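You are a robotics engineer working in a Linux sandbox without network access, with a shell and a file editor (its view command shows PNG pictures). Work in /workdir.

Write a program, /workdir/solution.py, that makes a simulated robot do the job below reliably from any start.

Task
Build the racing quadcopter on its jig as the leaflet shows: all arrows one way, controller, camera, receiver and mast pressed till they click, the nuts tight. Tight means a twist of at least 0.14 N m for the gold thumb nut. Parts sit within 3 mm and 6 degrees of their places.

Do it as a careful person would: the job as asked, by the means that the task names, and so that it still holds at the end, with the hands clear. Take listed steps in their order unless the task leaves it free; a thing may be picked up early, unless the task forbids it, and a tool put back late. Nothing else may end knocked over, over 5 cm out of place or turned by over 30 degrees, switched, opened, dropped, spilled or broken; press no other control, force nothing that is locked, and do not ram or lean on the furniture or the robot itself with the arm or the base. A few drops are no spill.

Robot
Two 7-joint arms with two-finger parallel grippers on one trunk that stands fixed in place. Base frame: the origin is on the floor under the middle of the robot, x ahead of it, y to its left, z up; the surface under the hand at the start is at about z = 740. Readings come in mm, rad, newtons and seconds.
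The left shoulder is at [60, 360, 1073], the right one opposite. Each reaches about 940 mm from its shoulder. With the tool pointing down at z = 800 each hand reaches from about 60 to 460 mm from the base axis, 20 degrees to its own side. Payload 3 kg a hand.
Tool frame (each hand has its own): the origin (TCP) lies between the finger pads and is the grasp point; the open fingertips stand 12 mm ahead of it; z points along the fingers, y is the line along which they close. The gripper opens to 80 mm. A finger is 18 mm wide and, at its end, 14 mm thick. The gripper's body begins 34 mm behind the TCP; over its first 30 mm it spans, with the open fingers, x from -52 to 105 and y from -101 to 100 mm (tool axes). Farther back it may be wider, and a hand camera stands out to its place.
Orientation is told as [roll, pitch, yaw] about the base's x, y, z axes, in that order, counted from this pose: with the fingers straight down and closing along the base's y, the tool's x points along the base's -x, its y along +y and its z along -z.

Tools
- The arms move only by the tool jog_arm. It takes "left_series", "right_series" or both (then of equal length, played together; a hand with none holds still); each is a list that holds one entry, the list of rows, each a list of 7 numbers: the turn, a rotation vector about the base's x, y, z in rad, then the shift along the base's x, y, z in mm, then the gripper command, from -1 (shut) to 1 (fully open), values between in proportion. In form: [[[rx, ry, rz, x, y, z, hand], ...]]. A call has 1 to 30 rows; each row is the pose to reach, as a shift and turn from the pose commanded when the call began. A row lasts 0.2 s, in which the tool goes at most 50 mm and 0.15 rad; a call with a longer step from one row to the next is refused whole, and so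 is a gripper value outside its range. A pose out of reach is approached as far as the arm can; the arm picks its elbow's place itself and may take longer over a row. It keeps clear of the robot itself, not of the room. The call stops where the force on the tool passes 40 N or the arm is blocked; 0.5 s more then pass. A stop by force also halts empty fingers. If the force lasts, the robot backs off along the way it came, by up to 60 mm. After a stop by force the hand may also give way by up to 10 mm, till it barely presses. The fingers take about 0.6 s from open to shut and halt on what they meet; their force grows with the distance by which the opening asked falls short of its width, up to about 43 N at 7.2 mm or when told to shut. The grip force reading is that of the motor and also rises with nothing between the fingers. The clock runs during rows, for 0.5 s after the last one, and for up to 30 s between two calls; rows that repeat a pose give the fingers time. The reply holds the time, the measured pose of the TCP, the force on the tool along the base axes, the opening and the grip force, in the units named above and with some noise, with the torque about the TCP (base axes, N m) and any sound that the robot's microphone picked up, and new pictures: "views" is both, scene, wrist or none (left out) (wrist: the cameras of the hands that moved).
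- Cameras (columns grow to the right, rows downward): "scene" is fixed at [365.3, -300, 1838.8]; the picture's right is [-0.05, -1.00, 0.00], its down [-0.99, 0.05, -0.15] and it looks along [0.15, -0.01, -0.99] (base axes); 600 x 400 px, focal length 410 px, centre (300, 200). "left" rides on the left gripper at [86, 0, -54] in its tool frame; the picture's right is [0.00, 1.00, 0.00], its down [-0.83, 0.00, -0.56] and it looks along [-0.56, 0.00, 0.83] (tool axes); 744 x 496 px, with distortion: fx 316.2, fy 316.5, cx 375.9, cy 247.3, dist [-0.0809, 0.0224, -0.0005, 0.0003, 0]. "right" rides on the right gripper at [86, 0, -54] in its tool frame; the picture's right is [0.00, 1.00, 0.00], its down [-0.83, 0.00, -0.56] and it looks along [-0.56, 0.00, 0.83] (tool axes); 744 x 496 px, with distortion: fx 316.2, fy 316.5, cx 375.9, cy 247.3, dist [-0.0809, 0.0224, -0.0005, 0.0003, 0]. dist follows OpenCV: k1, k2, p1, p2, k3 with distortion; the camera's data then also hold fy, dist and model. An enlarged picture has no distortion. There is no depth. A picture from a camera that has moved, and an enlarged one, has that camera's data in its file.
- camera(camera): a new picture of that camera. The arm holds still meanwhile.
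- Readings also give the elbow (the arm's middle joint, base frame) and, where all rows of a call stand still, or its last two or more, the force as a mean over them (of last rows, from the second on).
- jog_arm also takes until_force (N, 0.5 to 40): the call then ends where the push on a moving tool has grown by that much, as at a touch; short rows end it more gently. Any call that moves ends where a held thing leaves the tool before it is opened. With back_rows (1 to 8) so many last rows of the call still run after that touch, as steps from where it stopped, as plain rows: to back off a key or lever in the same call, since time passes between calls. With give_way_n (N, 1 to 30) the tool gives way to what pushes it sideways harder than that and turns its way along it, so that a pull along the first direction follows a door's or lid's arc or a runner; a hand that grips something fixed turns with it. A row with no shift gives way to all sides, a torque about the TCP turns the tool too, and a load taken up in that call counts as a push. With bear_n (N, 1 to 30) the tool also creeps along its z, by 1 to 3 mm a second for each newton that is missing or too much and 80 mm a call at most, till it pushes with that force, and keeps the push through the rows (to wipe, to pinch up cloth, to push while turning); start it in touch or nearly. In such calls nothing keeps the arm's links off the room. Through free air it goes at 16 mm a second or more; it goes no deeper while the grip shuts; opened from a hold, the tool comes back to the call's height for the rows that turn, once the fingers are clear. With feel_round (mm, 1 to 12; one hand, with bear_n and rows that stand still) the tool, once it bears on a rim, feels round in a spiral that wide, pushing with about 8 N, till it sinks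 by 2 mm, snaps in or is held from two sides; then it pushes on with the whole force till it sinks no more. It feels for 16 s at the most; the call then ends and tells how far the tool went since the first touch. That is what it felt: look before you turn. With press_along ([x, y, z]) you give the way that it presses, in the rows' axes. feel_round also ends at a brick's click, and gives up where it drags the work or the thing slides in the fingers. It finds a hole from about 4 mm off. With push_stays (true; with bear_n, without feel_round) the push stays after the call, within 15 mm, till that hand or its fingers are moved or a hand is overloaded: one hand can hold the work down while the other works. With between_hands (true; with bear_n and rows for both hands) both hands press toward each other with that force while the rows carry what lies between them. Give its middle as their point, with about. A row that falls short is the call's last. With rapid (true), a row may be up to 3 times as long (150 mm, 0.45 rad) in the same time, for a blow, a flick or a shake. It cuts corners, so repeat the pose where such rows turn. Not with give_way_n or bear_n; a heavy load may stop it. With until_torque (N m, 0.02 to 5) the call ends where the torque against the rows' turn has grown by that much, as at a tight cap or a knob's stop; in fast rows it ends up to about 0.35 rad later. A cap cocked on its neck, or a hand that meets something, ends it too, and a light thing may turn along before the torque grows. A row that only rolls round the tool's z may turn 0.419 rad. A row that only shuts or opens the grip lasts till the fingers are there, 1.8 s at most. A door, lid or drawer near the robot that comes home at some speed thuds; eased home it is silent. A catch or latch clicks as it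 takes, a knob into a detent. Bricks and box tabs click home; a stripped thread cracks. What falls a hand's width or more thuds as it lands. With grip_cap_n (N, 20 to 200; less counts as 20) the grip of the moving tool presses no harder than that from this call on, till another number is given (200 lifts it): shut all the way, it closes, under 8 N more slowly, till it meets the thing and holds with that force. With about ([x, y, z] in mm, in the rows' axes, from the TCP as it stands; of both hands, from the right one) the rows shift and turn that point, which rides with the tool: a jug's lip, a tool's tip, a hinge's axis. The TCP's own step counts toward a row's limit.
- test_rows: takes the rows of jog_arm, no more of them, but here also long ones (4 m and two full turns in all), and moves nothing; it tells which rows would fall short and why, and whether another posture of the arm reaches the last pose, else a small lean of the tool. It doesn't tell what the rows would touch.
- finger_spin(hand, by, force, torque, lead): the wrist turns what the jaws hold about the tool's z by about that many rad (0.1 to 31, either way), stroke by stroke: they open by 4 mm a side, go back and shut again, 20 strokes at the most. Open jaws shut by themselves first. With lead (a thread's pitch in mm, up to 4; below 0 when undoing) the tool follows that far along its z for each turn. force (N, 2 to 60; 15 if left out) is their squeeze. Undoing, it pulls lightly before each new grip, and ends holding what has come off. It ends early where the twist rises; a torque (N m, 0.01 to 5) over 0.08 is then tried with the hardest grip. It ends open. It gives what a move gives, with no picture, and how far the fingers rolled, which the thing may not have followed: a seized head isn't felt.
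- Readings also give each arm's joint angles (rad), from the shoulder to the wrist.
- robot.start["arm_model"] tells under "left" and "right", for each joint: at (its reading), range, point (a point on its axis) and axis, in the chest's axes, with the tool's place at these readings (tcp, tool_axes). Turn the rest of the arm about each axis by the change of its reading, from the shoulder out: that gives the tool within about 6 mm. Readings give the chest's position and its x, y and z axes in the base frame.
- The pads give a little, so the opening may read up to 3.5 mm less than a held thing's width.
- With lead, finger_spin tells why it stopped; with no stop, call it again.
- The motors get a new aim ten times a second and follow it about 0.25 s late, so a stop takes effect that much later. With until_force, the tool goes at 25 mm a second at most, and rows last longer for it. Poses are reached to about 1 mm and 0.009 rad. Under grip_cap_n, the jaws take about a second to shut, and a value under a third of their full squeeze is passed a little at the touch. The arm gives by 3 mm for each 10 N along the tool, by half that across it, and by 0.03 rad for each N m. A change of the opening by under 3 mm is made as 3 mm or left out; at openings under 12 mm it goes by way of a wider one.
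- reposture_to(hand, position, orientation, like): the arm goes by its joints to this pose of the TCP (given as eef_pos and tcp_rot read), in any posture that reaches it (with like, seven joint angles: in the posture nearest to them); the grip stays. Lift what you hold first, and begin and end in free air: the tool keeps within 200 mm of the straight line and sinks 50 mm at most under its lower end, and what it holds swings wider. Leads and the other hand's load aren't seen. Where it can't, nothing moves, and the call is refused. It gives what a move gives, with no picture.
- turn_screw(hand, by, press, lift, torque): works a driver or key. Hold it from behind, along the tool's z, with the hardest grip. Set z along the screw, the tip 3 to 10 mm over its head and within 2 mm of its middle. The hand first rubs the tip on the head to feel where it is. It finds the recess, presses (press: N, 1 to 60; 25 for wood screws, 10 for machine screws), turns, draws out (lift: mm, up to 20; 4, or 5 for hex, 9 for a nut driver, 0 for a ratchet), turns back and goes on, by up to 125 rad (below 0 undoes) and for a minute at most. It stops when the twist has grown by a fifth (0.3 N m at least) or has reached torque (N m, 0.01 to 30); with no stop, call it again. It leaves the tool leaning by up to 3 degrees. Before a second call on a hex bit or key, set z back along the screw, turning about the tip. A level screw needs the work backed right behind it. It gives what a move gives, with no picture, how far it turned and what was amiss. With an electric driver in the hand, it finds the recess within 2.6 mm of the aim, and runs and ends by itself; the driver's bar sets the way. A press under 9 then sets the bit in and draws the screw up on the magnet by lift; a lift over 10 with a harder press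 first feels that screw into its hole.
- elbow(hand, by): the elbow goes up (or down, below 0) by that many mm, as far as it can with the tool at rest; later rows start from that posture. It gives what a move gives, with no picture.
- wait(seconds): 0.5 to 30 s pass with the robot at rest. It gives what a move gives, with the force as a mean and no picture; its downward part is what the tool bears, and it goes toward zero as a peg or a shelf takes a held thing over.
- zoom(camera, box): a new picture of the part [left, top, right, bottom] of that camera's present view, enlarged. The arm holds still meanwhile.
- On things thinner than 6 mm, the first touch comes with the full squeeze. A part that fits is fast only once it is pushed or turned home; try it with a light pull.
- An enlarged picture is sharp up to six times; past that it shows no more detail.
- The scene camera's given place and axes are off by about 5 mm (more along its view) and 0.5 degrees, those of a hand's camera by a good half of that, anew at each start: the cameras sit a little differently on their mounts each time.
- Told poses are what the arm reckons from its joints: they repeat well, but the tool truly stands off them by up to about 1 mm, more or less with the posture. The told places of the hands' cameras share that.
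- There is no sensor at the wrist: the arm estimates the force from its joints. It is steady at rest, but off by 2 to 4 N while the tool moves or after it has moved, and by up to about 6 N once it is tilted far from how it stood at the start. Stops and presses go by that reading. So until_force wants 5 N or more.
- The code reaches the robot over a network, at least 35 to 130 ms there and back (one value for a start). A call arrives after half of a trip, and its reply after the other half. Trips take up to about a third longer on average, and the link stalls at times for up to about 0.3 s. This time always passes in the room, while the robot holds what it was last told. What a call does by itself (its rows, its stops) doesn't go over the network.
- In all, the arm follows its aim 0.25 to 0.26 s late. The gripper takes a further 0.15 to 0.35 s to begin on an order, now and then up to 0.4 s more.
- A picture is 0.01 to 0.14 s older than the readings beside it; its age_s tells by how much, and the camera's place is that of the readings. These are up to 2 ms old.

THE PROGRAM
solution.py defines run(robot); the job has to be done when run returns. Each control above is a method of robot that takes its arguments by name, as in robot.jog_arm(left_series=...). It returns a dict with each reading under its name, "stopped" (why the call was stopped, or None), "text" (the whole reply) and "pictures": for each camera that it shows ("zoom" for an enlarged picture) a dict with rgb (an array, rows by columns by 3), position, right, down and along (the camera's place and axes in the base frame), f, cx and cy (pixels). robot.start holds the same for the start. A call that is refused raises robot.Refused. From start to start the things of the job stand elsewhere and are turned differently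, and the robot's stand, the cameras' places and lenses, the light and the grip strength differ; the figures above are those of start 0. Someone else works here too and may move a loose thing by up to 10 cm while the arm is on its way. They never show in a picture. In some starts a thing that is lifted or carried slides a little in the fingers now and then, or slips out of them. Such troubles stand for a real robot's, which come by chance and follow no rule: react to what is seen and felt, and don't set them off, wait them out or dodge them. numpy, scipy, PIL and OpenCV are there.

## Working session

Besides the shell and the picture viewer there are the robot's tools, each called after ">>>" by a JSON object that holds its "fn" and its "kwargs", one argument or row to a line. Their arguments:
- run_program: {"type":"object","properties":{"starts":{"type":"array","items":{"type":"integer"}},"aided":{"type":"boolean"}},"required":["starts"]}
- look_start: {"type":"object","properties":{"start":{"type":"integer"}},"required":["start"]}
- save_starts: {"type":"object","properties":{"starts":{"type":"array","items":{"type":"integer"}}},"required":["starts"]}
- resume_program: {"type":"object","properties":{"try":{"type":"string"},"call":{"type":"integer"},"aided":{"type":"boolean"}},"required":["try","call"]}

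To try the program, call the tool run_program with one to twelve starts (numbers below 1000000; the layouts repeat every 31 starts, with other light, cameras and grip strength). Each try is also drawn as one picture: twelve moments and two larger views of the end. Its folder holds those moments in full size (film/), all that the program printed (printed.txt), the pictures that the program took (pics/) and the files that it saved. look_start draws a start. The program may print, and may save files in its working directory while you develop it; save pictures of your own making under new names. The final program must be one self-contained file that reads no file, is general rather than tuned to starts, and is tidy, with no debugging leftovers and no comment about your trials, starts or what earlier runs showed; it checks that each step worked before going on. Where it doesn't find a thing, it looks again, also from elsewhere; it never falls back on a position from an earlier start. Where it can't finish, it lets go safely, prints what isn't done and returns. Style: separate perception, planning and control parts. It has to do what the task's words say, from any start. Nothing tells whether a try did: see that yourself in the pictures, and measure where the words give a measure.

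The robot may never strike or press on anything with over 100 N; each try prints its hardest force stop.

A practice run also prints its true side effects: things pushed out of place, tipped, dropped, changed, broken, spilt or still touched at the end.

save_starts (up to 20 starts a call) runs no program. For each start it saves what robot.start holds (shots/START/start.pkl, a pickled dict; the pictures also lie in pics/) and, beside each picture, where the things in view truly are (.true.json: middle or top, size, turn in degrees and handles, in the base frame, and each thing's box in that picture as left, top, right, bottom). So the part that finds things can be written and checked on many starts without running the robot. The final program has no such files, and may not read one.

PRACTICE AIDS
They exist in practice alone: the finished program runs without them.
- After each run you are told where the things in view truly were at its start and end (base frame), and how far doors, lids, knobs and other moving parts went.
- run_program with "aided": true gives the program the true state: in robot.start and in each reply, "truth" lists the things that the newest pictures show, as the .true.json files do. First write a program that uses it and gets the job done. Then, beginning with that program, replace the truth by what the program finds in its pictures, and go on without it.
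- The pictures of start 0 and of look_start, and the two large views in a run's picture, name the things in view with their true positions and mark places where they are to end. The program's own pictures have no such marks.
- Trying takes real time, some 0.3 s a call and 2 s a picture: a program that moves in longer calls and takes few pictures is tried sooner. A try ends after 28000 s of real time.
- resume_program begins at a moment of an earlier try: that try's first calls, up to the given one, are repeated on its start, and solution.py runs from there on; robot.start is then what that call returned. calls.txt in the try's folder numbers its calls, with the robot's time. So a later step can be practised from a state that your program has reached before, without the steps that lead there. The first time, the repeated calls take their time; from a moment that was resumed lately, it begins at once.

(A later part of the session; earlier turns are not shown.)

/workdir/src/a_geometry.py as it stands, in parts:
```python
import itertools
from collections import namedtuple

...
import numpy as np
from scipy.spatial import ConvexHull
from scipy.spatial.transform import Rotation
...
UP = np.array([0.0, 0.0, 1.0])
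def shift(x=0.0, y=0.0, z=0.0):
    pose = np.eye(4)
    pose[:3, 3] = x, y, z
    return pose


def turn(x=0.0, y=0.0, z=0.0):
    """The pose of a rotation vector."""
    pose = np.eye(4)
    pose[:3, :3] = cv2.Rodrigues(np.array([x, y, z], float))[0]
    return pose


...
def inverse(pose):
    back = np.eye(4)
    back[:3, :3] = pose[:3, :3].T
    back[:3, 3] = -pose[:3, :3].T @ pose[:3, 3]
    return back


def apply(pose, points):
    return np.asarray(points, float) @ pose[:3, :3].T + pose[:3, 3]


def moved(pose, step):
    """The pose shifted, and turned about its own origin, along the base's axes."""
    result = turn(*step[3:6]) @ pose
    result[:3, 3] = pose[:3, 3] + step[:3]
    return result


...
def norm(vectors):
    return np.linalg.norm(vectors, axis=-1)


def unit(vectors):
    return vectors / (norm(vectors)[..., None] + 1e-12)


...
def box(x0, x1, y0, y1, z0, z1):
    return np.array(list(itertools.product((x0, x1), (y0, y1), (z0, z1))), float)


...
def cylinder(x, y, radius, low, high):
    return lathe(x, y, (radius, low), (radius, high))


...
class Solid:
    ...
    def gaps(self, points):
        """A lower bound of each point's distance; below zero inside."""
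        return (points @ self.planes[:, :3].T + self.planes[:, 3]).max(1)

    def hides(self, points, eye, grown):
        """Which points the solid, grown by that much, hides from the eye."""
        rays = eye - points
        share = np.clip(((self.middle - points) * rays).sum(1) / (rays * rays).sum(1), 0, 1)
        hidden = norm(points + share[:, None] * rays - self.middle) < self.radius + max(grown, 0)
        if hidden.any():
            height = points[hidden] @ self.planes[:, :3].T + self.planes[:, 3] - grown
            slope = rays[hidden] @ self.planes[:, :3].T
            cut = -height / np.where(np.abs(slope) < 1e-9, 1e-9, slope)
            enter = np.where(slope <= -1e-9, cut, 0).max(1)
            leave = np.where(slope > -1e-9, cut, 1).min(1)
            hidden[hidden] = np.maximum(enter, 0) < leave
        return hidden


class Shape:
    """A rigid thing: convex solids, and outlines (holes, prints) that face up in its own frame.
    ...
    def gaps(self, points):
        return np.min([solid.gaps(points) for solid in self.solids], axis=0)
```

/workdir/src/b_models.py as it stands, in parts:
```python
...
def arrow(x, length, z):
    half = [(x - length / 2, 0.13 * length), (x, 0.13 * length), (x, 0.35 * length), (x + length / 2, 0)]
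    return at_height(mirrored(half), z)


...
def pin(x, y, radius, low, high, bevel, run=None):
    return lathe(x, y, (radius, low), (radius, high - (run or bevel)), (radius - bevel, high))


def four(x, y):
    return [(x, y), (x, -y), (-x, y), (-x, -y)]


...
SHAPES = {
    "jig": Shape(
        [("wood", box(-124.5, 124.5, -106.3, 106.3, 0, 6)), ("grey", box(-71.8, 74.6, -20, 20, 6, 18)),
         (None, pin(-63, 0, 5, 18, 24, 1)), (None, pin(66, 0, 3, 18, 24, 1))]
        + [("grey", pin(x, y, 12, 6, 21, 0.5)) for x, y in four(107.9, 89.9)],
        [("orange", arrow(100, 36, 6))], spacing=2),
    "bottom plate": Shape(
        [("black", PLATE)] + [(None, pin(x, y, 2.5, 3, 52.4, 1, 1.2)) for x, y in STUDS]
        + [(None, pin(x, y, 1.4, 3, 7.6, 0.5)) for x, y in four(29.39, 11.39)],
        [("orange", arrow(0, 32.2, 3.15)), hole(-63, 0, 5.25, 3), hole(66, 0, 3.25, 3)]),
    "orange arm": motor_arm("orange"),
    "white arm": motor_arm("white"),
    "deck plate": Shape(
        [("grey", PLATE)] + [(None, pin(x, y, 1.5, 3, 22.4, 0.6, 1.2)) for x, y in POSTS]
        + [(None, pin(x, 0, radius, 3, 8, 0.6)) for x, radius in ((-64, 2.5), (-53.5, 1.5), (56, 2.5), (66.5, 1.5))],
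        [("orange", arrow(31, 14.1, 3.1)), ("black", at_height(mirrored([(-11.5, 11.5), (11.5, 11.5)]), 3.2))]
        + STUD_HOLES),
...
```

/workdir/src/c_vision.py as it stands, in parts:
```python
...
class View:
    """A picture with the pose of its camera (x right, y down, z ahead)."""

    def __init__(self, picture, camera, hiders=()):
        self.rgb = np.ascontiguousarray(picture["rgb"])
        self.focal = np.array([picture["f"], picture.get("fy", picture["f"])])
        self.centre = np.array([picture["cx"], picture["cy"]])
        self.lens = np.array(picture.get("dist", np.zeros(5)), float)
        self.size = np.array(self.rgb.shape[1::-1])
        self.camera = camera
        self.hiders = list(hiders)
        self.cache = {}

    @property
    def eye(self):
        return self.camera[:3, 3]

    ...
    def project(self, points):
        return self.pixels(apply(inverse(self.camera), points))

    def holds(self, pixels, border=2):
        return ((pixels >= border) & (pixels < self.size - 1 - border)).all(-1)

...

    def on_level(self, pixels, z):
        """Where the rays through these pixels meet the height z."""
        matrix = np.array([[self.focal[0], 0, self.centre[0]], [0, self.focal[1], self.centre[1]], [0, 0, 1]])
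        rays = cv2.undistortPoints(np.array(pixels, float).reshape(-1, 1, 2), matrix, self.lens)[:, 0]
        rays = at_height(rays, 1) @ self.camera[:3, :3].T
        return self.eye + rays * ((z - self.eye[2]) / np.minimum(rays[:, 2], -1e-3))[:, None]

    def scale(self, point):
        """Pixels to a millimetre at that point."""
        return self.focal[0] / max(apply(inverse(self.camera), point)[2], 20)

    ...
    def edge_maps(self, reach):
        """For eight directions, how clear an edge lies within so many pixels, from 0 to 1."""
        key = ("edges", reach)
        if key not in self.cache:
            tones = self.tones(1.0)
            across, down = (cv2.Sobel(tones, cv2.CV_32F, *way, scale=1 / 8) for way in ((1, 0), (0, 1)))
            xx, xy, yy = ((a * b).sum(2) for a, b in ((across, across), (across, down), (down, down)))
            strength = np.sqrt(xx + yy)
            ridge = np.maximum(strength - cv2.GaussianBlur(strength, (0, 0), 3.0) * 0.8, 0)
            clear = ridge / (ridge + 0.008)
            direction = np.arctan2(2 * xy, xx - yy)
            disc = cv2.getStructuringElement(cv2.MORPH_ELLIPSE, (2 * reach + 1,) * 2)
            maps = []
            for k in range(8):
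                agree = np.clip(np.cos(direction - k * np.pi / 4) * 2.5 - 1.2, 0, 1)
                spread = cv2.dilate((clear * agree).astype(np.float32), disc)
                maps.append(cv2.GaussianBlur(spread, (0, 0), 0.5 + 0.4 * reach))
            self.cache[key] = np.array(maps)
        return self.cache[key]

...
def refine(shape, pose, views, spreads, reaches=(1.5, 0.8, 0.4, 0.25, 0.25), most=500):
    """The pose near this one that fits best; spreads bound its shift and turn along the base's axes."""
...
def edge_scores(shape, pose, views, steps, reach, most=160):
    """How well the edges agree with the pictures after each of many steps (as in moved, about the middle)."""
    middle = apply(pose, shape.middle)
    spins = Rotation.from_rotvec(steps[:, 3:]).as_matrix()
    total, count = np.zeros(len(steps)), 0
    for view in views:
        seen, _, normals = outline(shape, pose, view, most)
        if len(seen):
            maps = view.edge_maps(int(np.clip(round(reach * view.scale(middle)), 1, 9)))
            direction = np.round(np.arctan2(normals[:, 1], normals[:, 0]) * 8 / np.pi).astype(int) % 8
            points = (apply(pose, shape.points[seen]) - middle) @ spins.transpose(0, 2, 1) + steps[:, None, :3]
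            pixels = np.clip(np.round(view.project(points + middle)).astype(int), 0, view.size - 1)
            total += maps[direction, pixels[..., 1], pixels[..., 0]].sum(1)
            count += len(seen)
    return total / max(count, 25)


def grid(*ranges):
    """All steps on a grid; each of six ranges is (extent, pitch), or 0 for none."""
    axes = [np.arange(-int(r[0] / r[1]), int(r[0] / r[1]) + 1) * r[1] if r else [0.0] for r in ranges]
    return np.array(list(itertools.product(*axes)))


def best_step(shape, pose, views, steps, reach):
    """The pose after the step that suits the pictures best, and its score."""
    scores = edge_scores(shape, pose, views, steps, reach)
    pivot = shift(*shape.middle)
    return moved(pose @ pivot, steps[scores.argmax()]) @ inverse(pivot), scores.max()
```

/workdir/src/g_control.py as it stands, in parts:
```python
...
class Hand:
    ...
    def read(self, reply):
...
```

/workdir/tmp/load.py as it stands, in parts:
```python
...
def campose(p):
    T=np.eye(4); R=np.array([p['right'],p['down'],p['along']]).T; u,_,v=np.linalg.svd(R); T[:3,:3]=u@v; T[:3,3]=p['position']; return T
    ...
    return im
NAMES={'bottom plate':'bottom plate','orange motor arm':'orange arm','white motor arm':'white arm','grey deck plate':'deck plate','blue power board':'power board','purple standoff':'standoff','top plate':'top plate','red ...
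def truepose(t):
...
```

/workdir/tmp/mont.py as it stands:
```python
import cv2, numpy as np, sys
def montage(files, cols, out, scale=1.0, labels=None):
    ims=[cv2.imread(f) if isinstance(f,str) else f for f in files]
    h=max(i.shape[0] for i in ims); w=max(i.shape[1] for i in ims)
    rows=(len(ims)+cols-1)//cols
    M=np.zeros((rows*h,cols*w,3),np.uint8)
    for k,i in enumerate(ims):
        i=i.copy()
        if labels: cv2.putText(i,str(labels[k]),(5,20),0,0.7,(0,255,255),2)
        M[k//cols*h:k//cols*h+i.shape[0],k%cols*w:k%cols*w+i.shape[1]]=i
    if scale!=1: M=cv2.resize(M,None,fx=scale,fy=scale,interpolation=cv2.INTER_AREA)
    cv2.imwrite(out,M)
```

View /workdir/tmp/m.png

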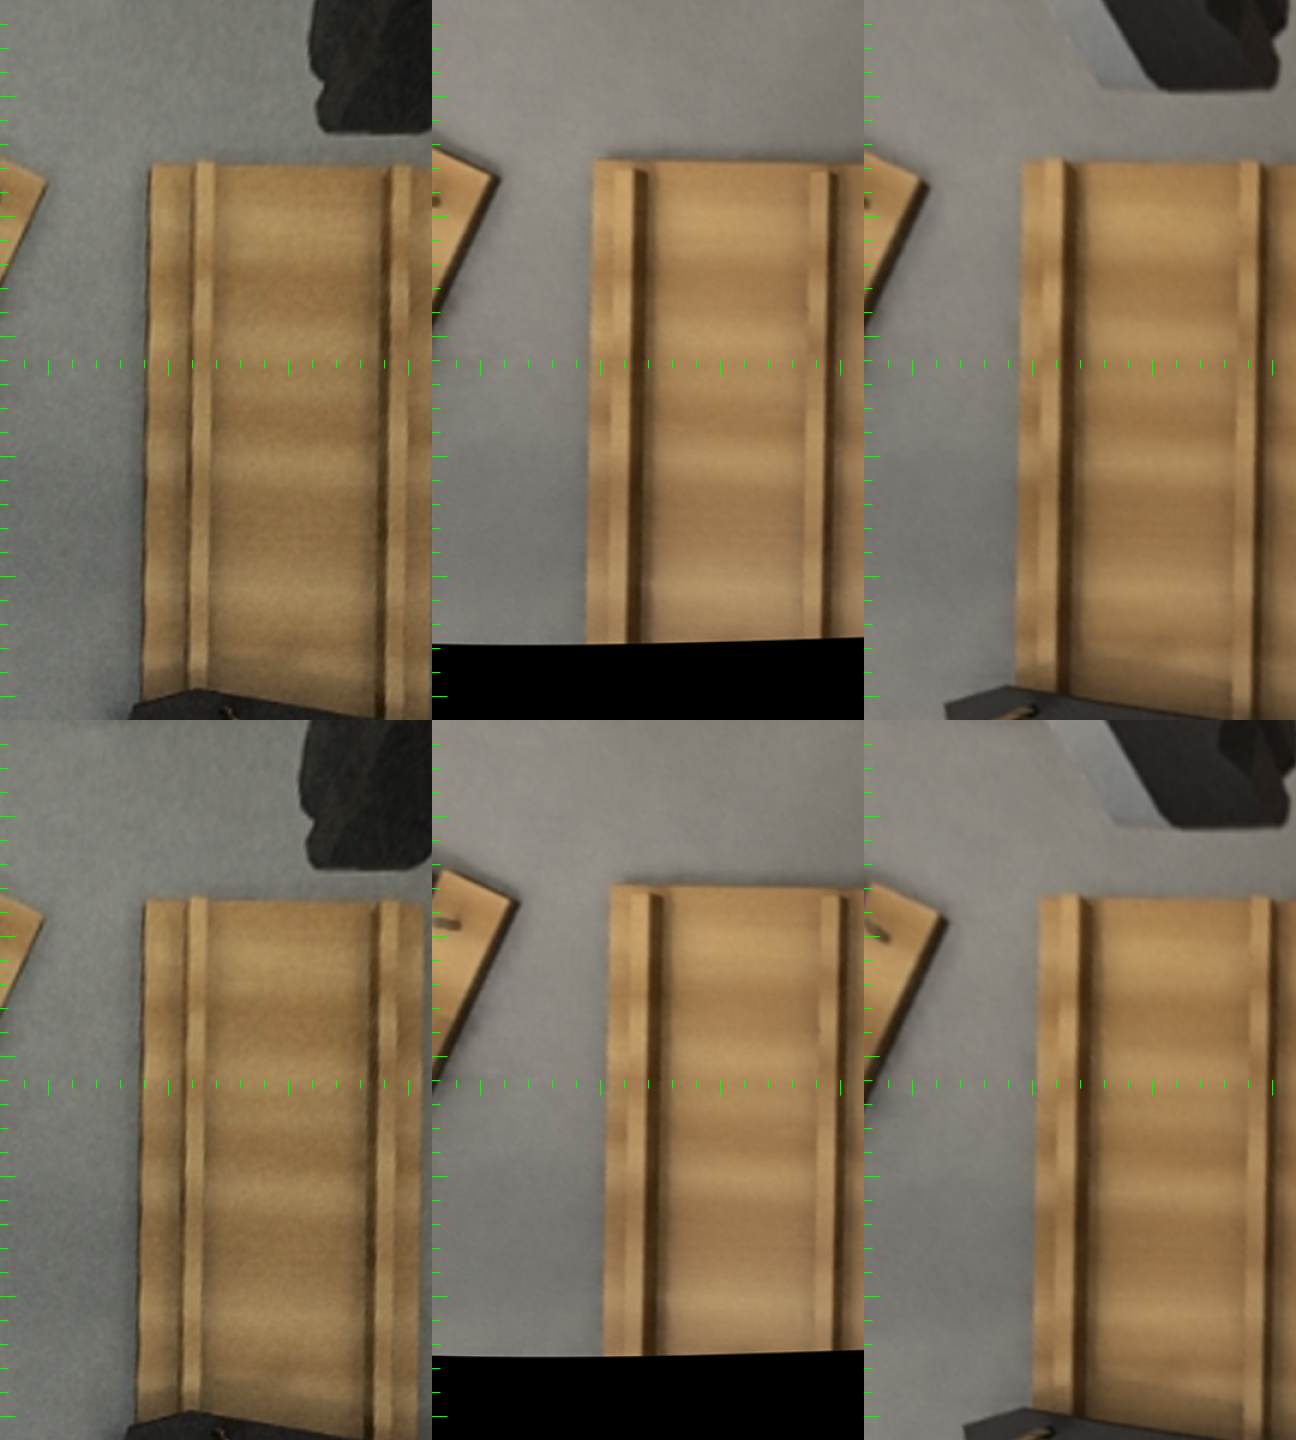

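```bash
cd /workdir; python3 - <<'E'
s=open('src/b_models.py').read()
a=s.index('    "jig": Shape('); b=s.index('    "bottom plate"')
s=s[:a]+'''    "jig": Shape(
        [("wood", box(-124.3, 124.3, -106.3, 106.3, 0, 6)), (None, box(-71.75, 74.65, -19.8, 19.8, 6, 17.6)),
         (None, pin(-63, 0, 4.9, 17.6, 24.9, 0.8)), (None, pin(65.9, 0, 3, 17.6, 24.9, 0.8))]
        + [(None, cylinder(x, y, 11.75, 6, 20.6)) for x, y in four(107.5, 89.6)],
        [("orange", arrow(99.8, 35.8, 6))], spacing=2),
    "rack": Shape(
        [("wood", box(-130, 130, -57.5, 57.5, 0, 5))]
        + [("wood", box(-130, 130, y - 4, y + 4, 5, 15)) for y in (-39.5, 39.5)], spacing=3),
    "peg strip": Shape(
        [("wood", box(-80, 80, -16, 16, 0, 5.5))] + [(None, cylinder(x, 0, 2.2, 5.5, 16)) for x in (-60, -20, 20, 60)],
        spacing=2),
    "leaflet": Shape(
        [("white", np.array([(x, y, z) for y in (-210, 210) for x, z in ((0, 0), (131, 266.5), (132, 266), (1, 0))])),
         (None, np.array([(x, y, z) for y in (-209, 209) for x, z in ((2, 0), (62, 120), (165, 0))]))], spacing=5),
'''+s[b:]
s+='''
ROUND = ("standoff", "nut", "mast")
SIDES = [(0, 1, 0), (0, -1, 0)]
FALLEN = {  # the directions, in a part's frame, that can point down when it does not stand upright
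    "bottom plate": [(0, 0, 1), (0, 1, 0.09), (0, -1, 0.09)], "deck plate": [(0, 0.25, 1), (0, -0.25, 1)],
    "top plate": [(0, 0.2, 1), (0, -0.2, 1)], "orange arm": [(-0.07, 1, 0.08), (-0.07, -1, 0.08)],
    "white arm": [(-0.07, 1, 0.08), (-0.07, -1, 0.08)], "power board": [(0, 0, 1), (1, 0, 0)] + SIDES,
    "controller": [(0, 0, 1), (1, 0, 0), (-1, 0, 0)] + SIDES, "receiver": SIDES + [(0, 0, 1), (1, 0, 0)],
    "camera": SIDES + [(0, 0, 1), (-1, 0, 0)], "standoff": [(0, 1, 0)], "nut": [(0, 0, 1), (0, 1, 0)],
    "mast": [(0, 1, -0.14), (0, 0, 1)]}


@functools.cache
def rests(kind):
    """The poses in which a thing can lie on a level top, its middle over the origin; upright comes first."""
    shape, poses = SHAPES[kind], []
    for down in unit(np.array([-UP] + FALLEN.get(kind, []), float)):
        axis = np.cross(down, -UP)
        pose = turn(*(unit(axis) if axis.any() else np.array([1.0, 0, 0])) * np.arccos(-down[2]))
        middle = apply(pose, shape.middle)
        poses.append(shift(-middle[0], -middle[1], -apply(pose, shape.corners)[:, 2].min()) @ pose)
    return poses


def finger_solids(width):
    """The two fingers, that far apart, in the tool's frame: pads, tips and their slanted stems."""
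    side = [(-8.55, -5.3), (8.55, -5.3), (8.55, 9.85), (6.2, 12), (-6.2, 12), (-8.55, 9.85)]
    stem = [(8.55, 8.1, -5.3), (8.55, 15.6, -5.3), (10.6, 25.05, -22.5), (10.6, 17.4, -22.5)]
    finger = [np.array([(x, y, z) for x, z in side for y in faces]) for faces in ((-0.1, 9.45), (9.45, 14.3))]
    finger.append(np.array([(sign * x, y, z) for sign in (1, -1) for x, y, z in stem]))
    return [apply(turn(z=angle) @ shift(y=width / 2), solid) for angle in (0, np.pi) for solid in finger]


def palm_solids(width):
    """The rest of the hand: the fingers' roots, the body, the box and the camera on it, and the flange."""
    roots = [apply(turn(z=angle) @ shift(y=width / 2), box(-10.6, 10.6, 11, 26, -34, -22.5)) for angle in (0, np.pi)]
    body = np.vstack([box(-21, 21, -101, 101, -36, -34), box(-32, 32, -104, 104, -100, -60)])
    return roots + [body, box(-53, -26, -16, 16, -84, -46), box(26, 106, -22, 22, -85, -58),
                    box(72, 106, -16, 16, -60, -43), cylinder(0, 0, 48, -160, -88)]


@functools.lru_cache(maxsize=8)
def hand_shape(width):
    return Shape([(None, solid) for solid in finger_solids(width) + palm_solids(width)[:3]], spacing=50)
'''
open('src/b_models.py','w').write(s)
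s=open('src/a_geometry.py').read()
s=s.replace('import itertools\n','import functools\nimport itertools\n')
s=s.replace('''    def hides(self, points, eye, grown):
        """Which points the solid''','''    def heights(self, pose, places):
        """How low and how high the solid, in that pose, reaches over each place; low is above high beside it."""
        normals = self.planes[:, :3] @ pose[:3, :3].T
        room = (normals @ pose[:3, 3] - self.planes[:, 3]) - places @ normals[:, :2].T
        rise = np.where(np.abs(normals[:, 2]) < 1e-4, 1e-4, normals[:, 2])
        return (room[:, rise < 0] / rise[rise < 0]).max(1), (room[:, rise > 0] / rise[rise > 0]).min(1)

    def hides(self, points, eye, grown):
        """Which points the solid''')
s+='''
    def relief(self, pose, pitch=1.0):
        """The shape from above, on a grid: its first cell, and each cell's top, solid (or -1) and that solid's foot."""
        corners = apply(pose, self.corners)[:, :2] / pitch
        first = np.floor(corners.min(0)).astype(int) - 6
        size = np.ceil(corners.max(0)).astype(int) + 7 - first
        top, foot, owner = np.full(size, -np.inf, np.float32), np.zeros(size, np.float32), np.full(size, -1)
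        for index, solid in enumerate(self.solids):
            span = apply(pose, solid.corners)[:, :2] / pitch - first
            cells = np.mgrid[tuple(slice(int(a), int(b) + 2) for a, b in zip(span.min(0), span.max(0)))].reshape(2, -1)
            low, high = solid.heights(pose, (cells.T + first) * pitch)
            above = (low <= high) & (high > top[tuple(cells)])
            cells = tuple(cells[:, above])
            top[cells], foot[cells], owner[cells] = high[above], low[above], index
        return first, top, owner, foot
'''
open('src/a_geometry.py','w').write(s)
E
cat > src/d_detect.py <<'E'
# =====================================================================================
# Perception, part 2: finding things by their colours and edges
# =====================================================================================

HUES = {"red": (-20, 10, 0.45, 2), "orange": (11, 28, 0.36, 2), "wood": (27, 43, 0.26, 0.6),
        "yellow": (32, 62, 0.58, 2), "green": (105, 170, 0.3, 2), "blue": (200, 245, 0.4, 2),
        "purple": (250, 325, 0.2, 2)}  # the range of hue and of saturation, where the table counts as neutral
COLOURS = list(HUES) + ["black", "white", "grey"]
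KEY_COLOURS = {"bottom plate": ("black",), "top plate": ("black",), "deck plate": ("orange", "black")}
Found = namedtuple("Found", "kind pose score")


def ramp(values, low, high):
    return np.clip((values - low) / (high - low), 0, 1)


def table_colour(pictures):
    """The colour that the table has for one camera: the commonest of the pale, even ones."""
    pixels = np.vstack([cv2.resize(rgb, None, fx=0.125, fy=0.125, interpolation=cv2.INTER_AREA)[:42].reshape(-1, 3)
                        for rgb in pictures]).astype(float) + 1
    tints = np.log(pixels[:, [0, 2]] / pixels[:, [1]])
    pale = (norm(tints) < 0.4) & (pixels[:, 1] > 0.5 * np.median(pixels[:, 1]))
    pixels, tints = pixels[pale], tints[pale]
    trials = tints[::max(1, len(tints) // 200)]
    support = (norm(tints[None] - trials[:, None]) < 0.03).sum(1) * np.exp(3 * (trials[:, 1] - trials[:, 0]))
    return np.median(pixels[norm(tints - trials[support.argmax()]) < 0.04], axis=0)


def colour_maps(view):
    """For each of the colours, how well each pixel agrees with it, from 0 to 255."""
    if "colours" not in view.cache:
        balanced = cv2.GaussianBlur(view.rgb.astype(np.float32), (0, 0), 0.6) / view.neutral.astype(np.float32)
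        hue, saturation, value = cv2.split(cv2.cvtColor(balanced, cv2.COLOR_RGB2HSV))
        hue = np.where(hue > 335, hue - 360, hue)
        small, pale = (cv2.resize(a, None, fx=0.125, fy=0.125, interpolation=cv2.INTER_AREA) for a in (value, saturation))
        light = np.ones_like(small)
        for blur in (9, 5):
            table = ((pale < 0.13) & (small > 0.6 * light) & (small < 1.3 * light)).astype(np.float32)
            total, count = (cv2.GaussianBlur(a, (0, 0), blur) for a in (small * table, table))
            light = (total + 0.05 * light) / (count + 0.05)
        value = value / cv2.resize(light, value.shape[::-1])
        tinted = ramp(value * saturation, 0.08, 0.2)
        maps = [ramp(hue, low - 3, low + 2) * ramp(hue, high + 3, high - 2) * ramp(saturation, least - 0.08, least + 0.06)
                * ramp(saturation, most + 0.06, most - 0.06) * tinted for low, high, least, most in HUES.values()]
        neutral = ramp(saturation, 0.26, 0.16)
        black, white = ramp(value, 0.68, 0.5) * ramp(value * saturation, 0.26, 0.16), ramp(value, 1.12, 1.35) * neutral
        maps += [black, white, neutral * (1 - black) * (1 - white)]
        view.cache["colours"] = (255 * np.array(maps)).astype(np.uint8)
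    return view.cache["colours"]


class Pattern:
    """Points of a thing that lies in one of its rests, with the colours that should and should not show there."""

    def __init__(self, kind, rest):
        self.kind, self.shape, self.rest = kind, SHAPES[kind], rest
        pitch = max(0.5, self.shape.radius / 90)
        first, top, owner, foot = self.shape.relief(rest, pitch)
        names = np.array([COLOURS.index(colour) if colour else -2 for colour in self.shape.colours] + [-1])
        labels = names[owner].astype(np.int32)
        for colour, mark in self.shape.marks if rest[2, 2] > 0.9 else []:
            corners = np.round(apply(rest, mark)[:, 1::-1] / pitch - first[::-1]).astype(np.int32)
            cv2.fillPoly(labels, [corners], COLOURS.index(colour) if colour else -2)
        random = np.random.default_rng(0)
        areas = {label: (labels == label).sum() * pitch ** 2 for label in np.unique(labels) if label >= 0}
        self.main = max(areas, key=areas.get)
        self.area = areas[self.main]
        groups = []
        for label, area in areas.items():
            depth = distance_transform_edt(labels == label) * pitch
            cells = random.permutation(np.argwhere(depth >= min(1.5, 0.7 * depth.max())))[:40 if label == self.main else 14]
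            high, low = top[tuple(cells.T)], foot[tuple(cells.T)]
            sunk = random.random(len(cells)) * (high - low) * (len(areas) == 1)
            groups.append((np.c_[(cells + first) * pitch, high - sunk], label, True, area ** 0.3))
        if COLOURS[self.main] != "grey":
            padded = np.pad(owner < 0, 12, constant_values=True)
            gap, nearest = distance_transform_edt(padded, return_indices=True)
            cells = random.permutation(np.argwhere(np.abs(gap * pitch - max(4.5, 3 * pitch)) < pitch))[:36]
            beside = tuple(nearest[:, cells[:, 0], cells[:, 1]] - 12)
            groups.append((np.c_[(cells - 12 + first) * pitch, (top[beside] + foot[beside]) / 2], self.main, False,
                           self.area ** 0.3))
        self.points = apply(inverse(rest), np.vstack([group[0] for group in groups]))
        member = np.repeat(np.arange(len(groups)), [len(group[0]) for group in groups])
        self.colours, self.wanted, powers = (np.array([group[k] for group in groups]) for k in (1, 2, 3))
        self.colours, self.wanted, self.powers = self.colours[member], self.wanted[member], powers / powers.sum()
        self.groups = (member[:, None] == np.arange(len(groups))).astype(np.float32)
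        keys = [COLOURS.index(name) for name in KEY_COLOURS.get(kind, ())]
        self.keys = {key: areas[key] for key in keys if key in areas} or {self.main: self.area}

    def scores(self, poses, views):
        """How well the colours agree with the pictures, for each of many poses."""
        points = self.points @ poses[:, :3, :3].transpose(0, 2, 1) + poses[:, None, :3, 3]
        total, count = np.zeros((2,) + points.shape[:2], np.float32)
        for view in views:
            pixels = view.project(points)
            shown = view.holds(pixels)
            columns, rows = np.where(shown[..., None], pixels + 0.5, 0).astype(int).transpose(2, 0, 1)
            shown &= view.unhidden()[rows, columns]
            total += colour_maps(view)[self.colours, rows, columns] * shown
            count += shown
        agree = np.where(self.wanted, total / 255, count - total / 255)
        doubt = 0.08 * self.groups.sum(0)
        shares = (agree @ self.groups + 0.3 * doubt) / (count @ self.groups + doubt)
        return np.exp(np.log(0.05 + 0.95 * shares) @ self.powers)

    def guesses(self, view, level, random, yaws=(-np.pi, np.pi)):
        """For each patch of a key colour in the picture, the pose on that level that suits it best."""
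        guesses = []
        for key, area in self.keys.items():
            patches = ((colour_maps(view)[key] > 110) & view.unhidden()).astype(np.uint8)
            count, labels, stats, middles = cv2.connectedComponentsWithStats(patches)
            anchors = apply(self.rest, self.points[(self.colours == key) & self.wanted])
            for index in range(1, count):
                left, top, width, height, size = stats[index]
                size = size / view.scale(view.on_level(middles[index], level)[0]) ** 2 / area if size > 5 else 0
                if not 0.12 < size < 25:
                    continue
                pixels = np.argwhere(labels[top:top + height, left:left + width] == index)[:, ::-1] + [left, top]
                trials = int((120 + 14 * min(self.shape.radius, 130)) * np.clip(size, 0.7, 3))
                anchor = anchors[random.integers(len(anchors), size=trials)]
                spins = Rotation.from_rotvec(random.uniform(*yaws, (trials, 1)) * UP)
                poses = np.tile(np.eye(4), (trials, 1, 1))
                poses[:, :3, :3] = spins.as_matrix()
                poses[:, :3, 3] = view.on_level(pixels[random.integers(len(pixels), size=trials)],
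                                                level + anchor[:, 2]) - spins.apply(anchor)
                poses = poses @ self.rest
                scores = self.scores(poses, [view])
                for _ in range(1 + (size > 1.5) + (size > 3)):
                    best = scores.argmax()
                    guesses.append((scores[best], poses[best], view))
                    scores = scores * (norm((poses - poses[best])[:, :3] @ np.r_[self.shape.middle, 1]) > self.shape.radius)
        return guesses


@functools.cache
def patterns(kind):
    return [Pattern(kind, rest) for rest in rests(kind)]


def stepped(shape, pose, steps):
    """The poses after many steps, each a shift and a turn about the shape's middle."""
    middle = apply(pose, shape.middle)
    poses = np.tile(np.eye(4), (len(steps), 1, 1))
    spins = Rotation.from_rotvec(steps[:, 3:]).as_matrix()
    poses[:, :3, :3] = spins @ pose[:3, :3]
    poses[:, :3, 3] = spins @ (pose[:3, 3] - middle) + middle + steps[:, :3]
    return poses


def climb(pattern, pose, views, spreads, random, rounds=6, trials=130):
    """Improves a rough pose by rounds of random steps; spreads is a matrix whose rows are typical steps."""
    shape, best = pattern.shape, 0.0
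    for number in range(rounds):
        steps = random.standard_normal((trials, len(spreads))) @ spreads
        steps[0] = 0
        poses = stepped(shape, pose, steps)
        scores = pattern.scores(poses, views)
        if number >= 2:
            scores = scores * (0.25 + edge_scores(shape, pose, views, steps, 2.5 if number < rounds - 2 else 1.3, 110))
        elif number == 1 and best < 0.35:
            break
        order = np.argsort(-scores)[:trials // 8]
        pose, best = poses[order[0]], scores[order[0]]
        spreads = np.vstack([(steps[order] - steps[order].mean(0)) / np.sqrt(len(order)) * 0.9, 0.45 * spreads])
    return pose


def judge(pattern, pose, views):
    """From 0 to 1, how well colours and edges together bear out that the thing lies there."""
    edges = edge_scores(pattern.shape, pose, views, np.zeros((1, 6)), 0.5, 220)[0]
    return float(pattern.scores(pose[None], views)[0] * np.sqrt(edges))


def best_views(shape, pose, views, most=4):
    """The views that show the thing largest."""
    middle = apply(pose, shape.middle)
    points = apply(pose, shape.points[::max(1, len(shape.points) // 30)])
    merits = np.array([view.sees(points).mean() ** 2 * view.scale(middle) / norm(view.eye - middle) for view in views])
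    return [views[k] for k in np.argsort(-merits)[:most] if merits[k] > 0.1 * merits.max()]


def pin_down(pattern, pose, source, views, level, random, loose):
    """From a guess in one view to the best fit in all of them: flat on the level, or raised and tilted if loose."""
    shape = pattern.shape
    views = best_views(shape, pose, views)
    if not views:
        return Found(pattern.kind, pose, 0.0)
    wide = 1.5 + shape.radius / 25
    spreads = np.diag([wide, wide, 0, 0, 0, 0.04 + 2.5 / shape.radius])
    fits = [refine(shape, climb(pattern, pose, views, spreads, random), views,
                   [2, 2, 0.3, 0.002, 0.002, 0.1], (2.5, 1.5, 1), 200).pose]
    if loose:
        ray = source.eye - apply(pose, shape.middle)
        spreads[2, :3], spreads[3, 3], spreads[4, 4] = 7 * ray / ray[2], 0.12, 0.12
        raised = climb(pattern, moved(pose, 0.8 * spreads[2]), views, spreads, random, rounds=9)
        raised = refine(shape, raised, views, [2, 2, 2, 0.08, 0.08, 0.1], (2.5, 1.5, 1), 200).pose
        if -3.5 < apply(raised, shape.corners)[:, 2].min() - level < 75:
            fits.append(raised)
    scores = [judge(pattern, fit, views) - 0.025 * k for k, fit in enumerate(fits)]
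    return Found(pattern.kind, fits[int(np.argmax(scores))], max(scores))


def overlap(kind, pose, other_kind, other_pose):
    """Whether two things in these poses would take up much of the same room."""
    pair = sorted([(SHAPES[kind], pose), (SHAPES[other_kind], other_pose)], key=lambda entry: entry[0].radius)
    (small, small_pose), (large, large_pose) = pair
    if norm(apply(small_pose, small.middle) - apply(large_pose, large.middle)) > small.radius + large.radius:
        return False
    points = apply(inverse(large_pose) @ small_pose, small.points[::max(1, len(small.points) // 60)])
    near = np.mean(large.gaps(points) < 2)
    return near > (0.3 if small.radius > 0.6 * large.radius else 0.6)


def find(kind, count, views, level, known=(), poses=slice(0, 1), loose=True, yaws=(-np.pi, np.pi), within=None):
    """Up to so many things of a kind, best first, that are none of the known ones. poses picks the rests to try."""
    random = np.random.default_rng(len(known))
    shape = SHAPES[kind]
    guesses = [(score, pose, view, pattern) for pattern in patterns(kind)[poses] for view in views
               for score, pose, view in pattern.guesses(view, level, random, yaws) if score > 0.4]
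    guesses.sort(key=lambda guess: -guess[0])
    found, tried = [], []
    for score, pose, view, pattern in guesses:
        middle = apply(pose, shape.middle)
        repeats = sum(other is pattern and norm(middle - place) < 8 + shape.radius / 3 for other, place in tried)
        sure = [entry for entry in found if entry.score > 0.6]
        if len(tried) > 8 + 6 * count or (len(sure) >= count and score < 0.6):
            break
        if (repeats >= 1 + (not any(overlap(kind, pose, kind, entry.pose) for entry in sure))
                or (within and not within(middle)) or any(overlap(kind, pose, t.kind, t.pose) for t in known)):
            continue
        tried.append((pattern, middle))
        found.append(pin_down(pattern, pose, view, views, level, random, loose))
    chosen = []
    for entry in sorted(found, key=lambda entry: -entry.score):
        if not any(overlap(kind, entry.pose, other.kind, other.pose) for other in chosen + list(known)):
            chosen.append(entry)
    return chosen[:count]
E
python3 - <<'E'
s=open('/workdir/src/a_geometry.py').read()
s=s.replace('from scipy.spatial import ConvexHull','from scipy.ndimage import distance_transform_edt\nfrom scipy.spatial import ConvexHull')
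open('/workdir/src/a_geometry.py','w').write(s)
s=open('/workdir/src/c_vision.py').read()
s=s.replace('''def __init__(self, picture, camera, hiders=()):
''','''def __init__(self, picture, camera, hiders=(), neutral=None):
''').replace('''        self.hiders = list(hiders)
''','''        self.hiders = list(hiders)
        self.neutral = neutral
''')
s=s.replace('''    def on_level(self''','''    def unhidden(self):
        """The pixels that nothing known to be in the way covers."""
        key = ("unhidden", len(self.hiders))
        if key not in self.cache:
            mask = np.ones(self.size[::-1], np.uint8)
            for shape, pose in self.hiders:
                local = apply(inverse(self.camera) @ pose, shape.points)
                for solid in shape.solids:
                    corners = apply(inverse(self.camera) @ pose, solid.corners)
                    if (corners[:, 2] > 5).all() and self.lens.any() and solid.radius > 100:
                        corners = np.vstack([corners, local[solid.gaps(shape.points) < 0.01]])
                    if (corners[:, 2] > 5).sum() > 2:
                        pixels = self.pixels(corners[corners[:, 2] > 5])
                        cv2.fillConvexPoly(mask, cv2.convexHull(np.round(pixels).astype(np.int32)), 0)
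            self.cache[key] = cv2.erode(mask, np.ones((5, 5), np.uint8)) > 0
        return self.cache[key]

    def sees(self, points):
        """Which points show on unhidden pixels."""
        pixels = self.project(points)
        shown = self.holds(pixels)
        shown[shown] = self.unhidden()[tuple((pixels[shown, ::-1] + 0.5).astype(int).T)]
        return shown

    def on_level(self''')
s=s.replace('''                maps.append(cv2.GaussianBlur(spread, (0, 0), 0.5 + 0.4 * reach))
''','''                maps.append((255 * cv2.GaussianBlur(spread, (0, 0), 0.5 + 0.4 * reach)).astype(np.uint8))
''').replace('from 0 to 1."""\n        key = ("edges"','from 0 to 255."""\n        key = ("edges"').replace('return total / max(count, 25)','return total / 255 / max(count, 25)')
open('/workdir/src/c_vision.py','w').write(s)
E
cat > tmp/sv.py <<'E'
exec(open('/workdir/tmp/load.py').read())
FS=Shape([(None,s) for s in finger_solids(80)])
def views_of(s):
    o,truth=pickle.load(open(f'runs/008_start{s}/survey.pkl','rb')); vs=[]
    for side in ('left','right'):
        xs=[x for x in o if x['hand']==side]; fz=[x for x in xs if x['name']=='finger'][0]
        def T(x): A=np.eye(4); A[:3,3],A[:3,:3]=x['pose']; return A
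        M=inverse(T(fz))@campose(fz['pic']); v=View(fz['pic'],M); g=grid((7,.5),(7,.5),(9,1.5),0,0,0); g[:,:3]=g[:,:3]@M[:3,:3].T
        F=refine(FS,best_step(FS,np.eye(4),[v],g,.3)[0],[v],[2,2,2,.001,.001,.001],(1,.6,.4)).pose; M=inverse(F)@M
        N=table_colour([x['pic']['rgb'] for x in xs if x['name']=='survey'])
        vs+=[View(x['pic'],T(x)@M,[(hand_shape(80),T(x))],N) for x in xs if x['name']=='survey']
    return vs,truth
PAL=np.array([(0,0,255),(0,128,255),(90,150,190),(0,255,255),(0,200,0),(255,60,0),(255,0,200),(0,0,0),(255,255,255),(110,110,110)],float)
def paint(v):
    m=colour_maps(v)/255.; im=np.einsum('kij,kc->ijc',m,PAL)+np.clip(1-m.sum(0),0,1)[...,None]*np.array([120,90,40]); im[~v.unhidden()]*=.6
    return np.clip(im,0,255).astype('u1')
if __name__=='__main__':
    ims=[]
    for s in (40,42,47):
        vs,_=views_of(s); print(vs[0].neutral,vs[2].neutral); ims+=[paint(vs[1]),paint(vs[2])]
    montage(ims,2,'tmp/m.png')
E
time python3 tmp/sv.py
```

```text
[129. 140. 147.] [105. 117. 120.]
[156. 160. 164.] [115. 112. 115.]
[140. 138. 134.] [115. 114. 109.]
real	0m2.667s
user	0m2.158s
sys	0m0.325s
```

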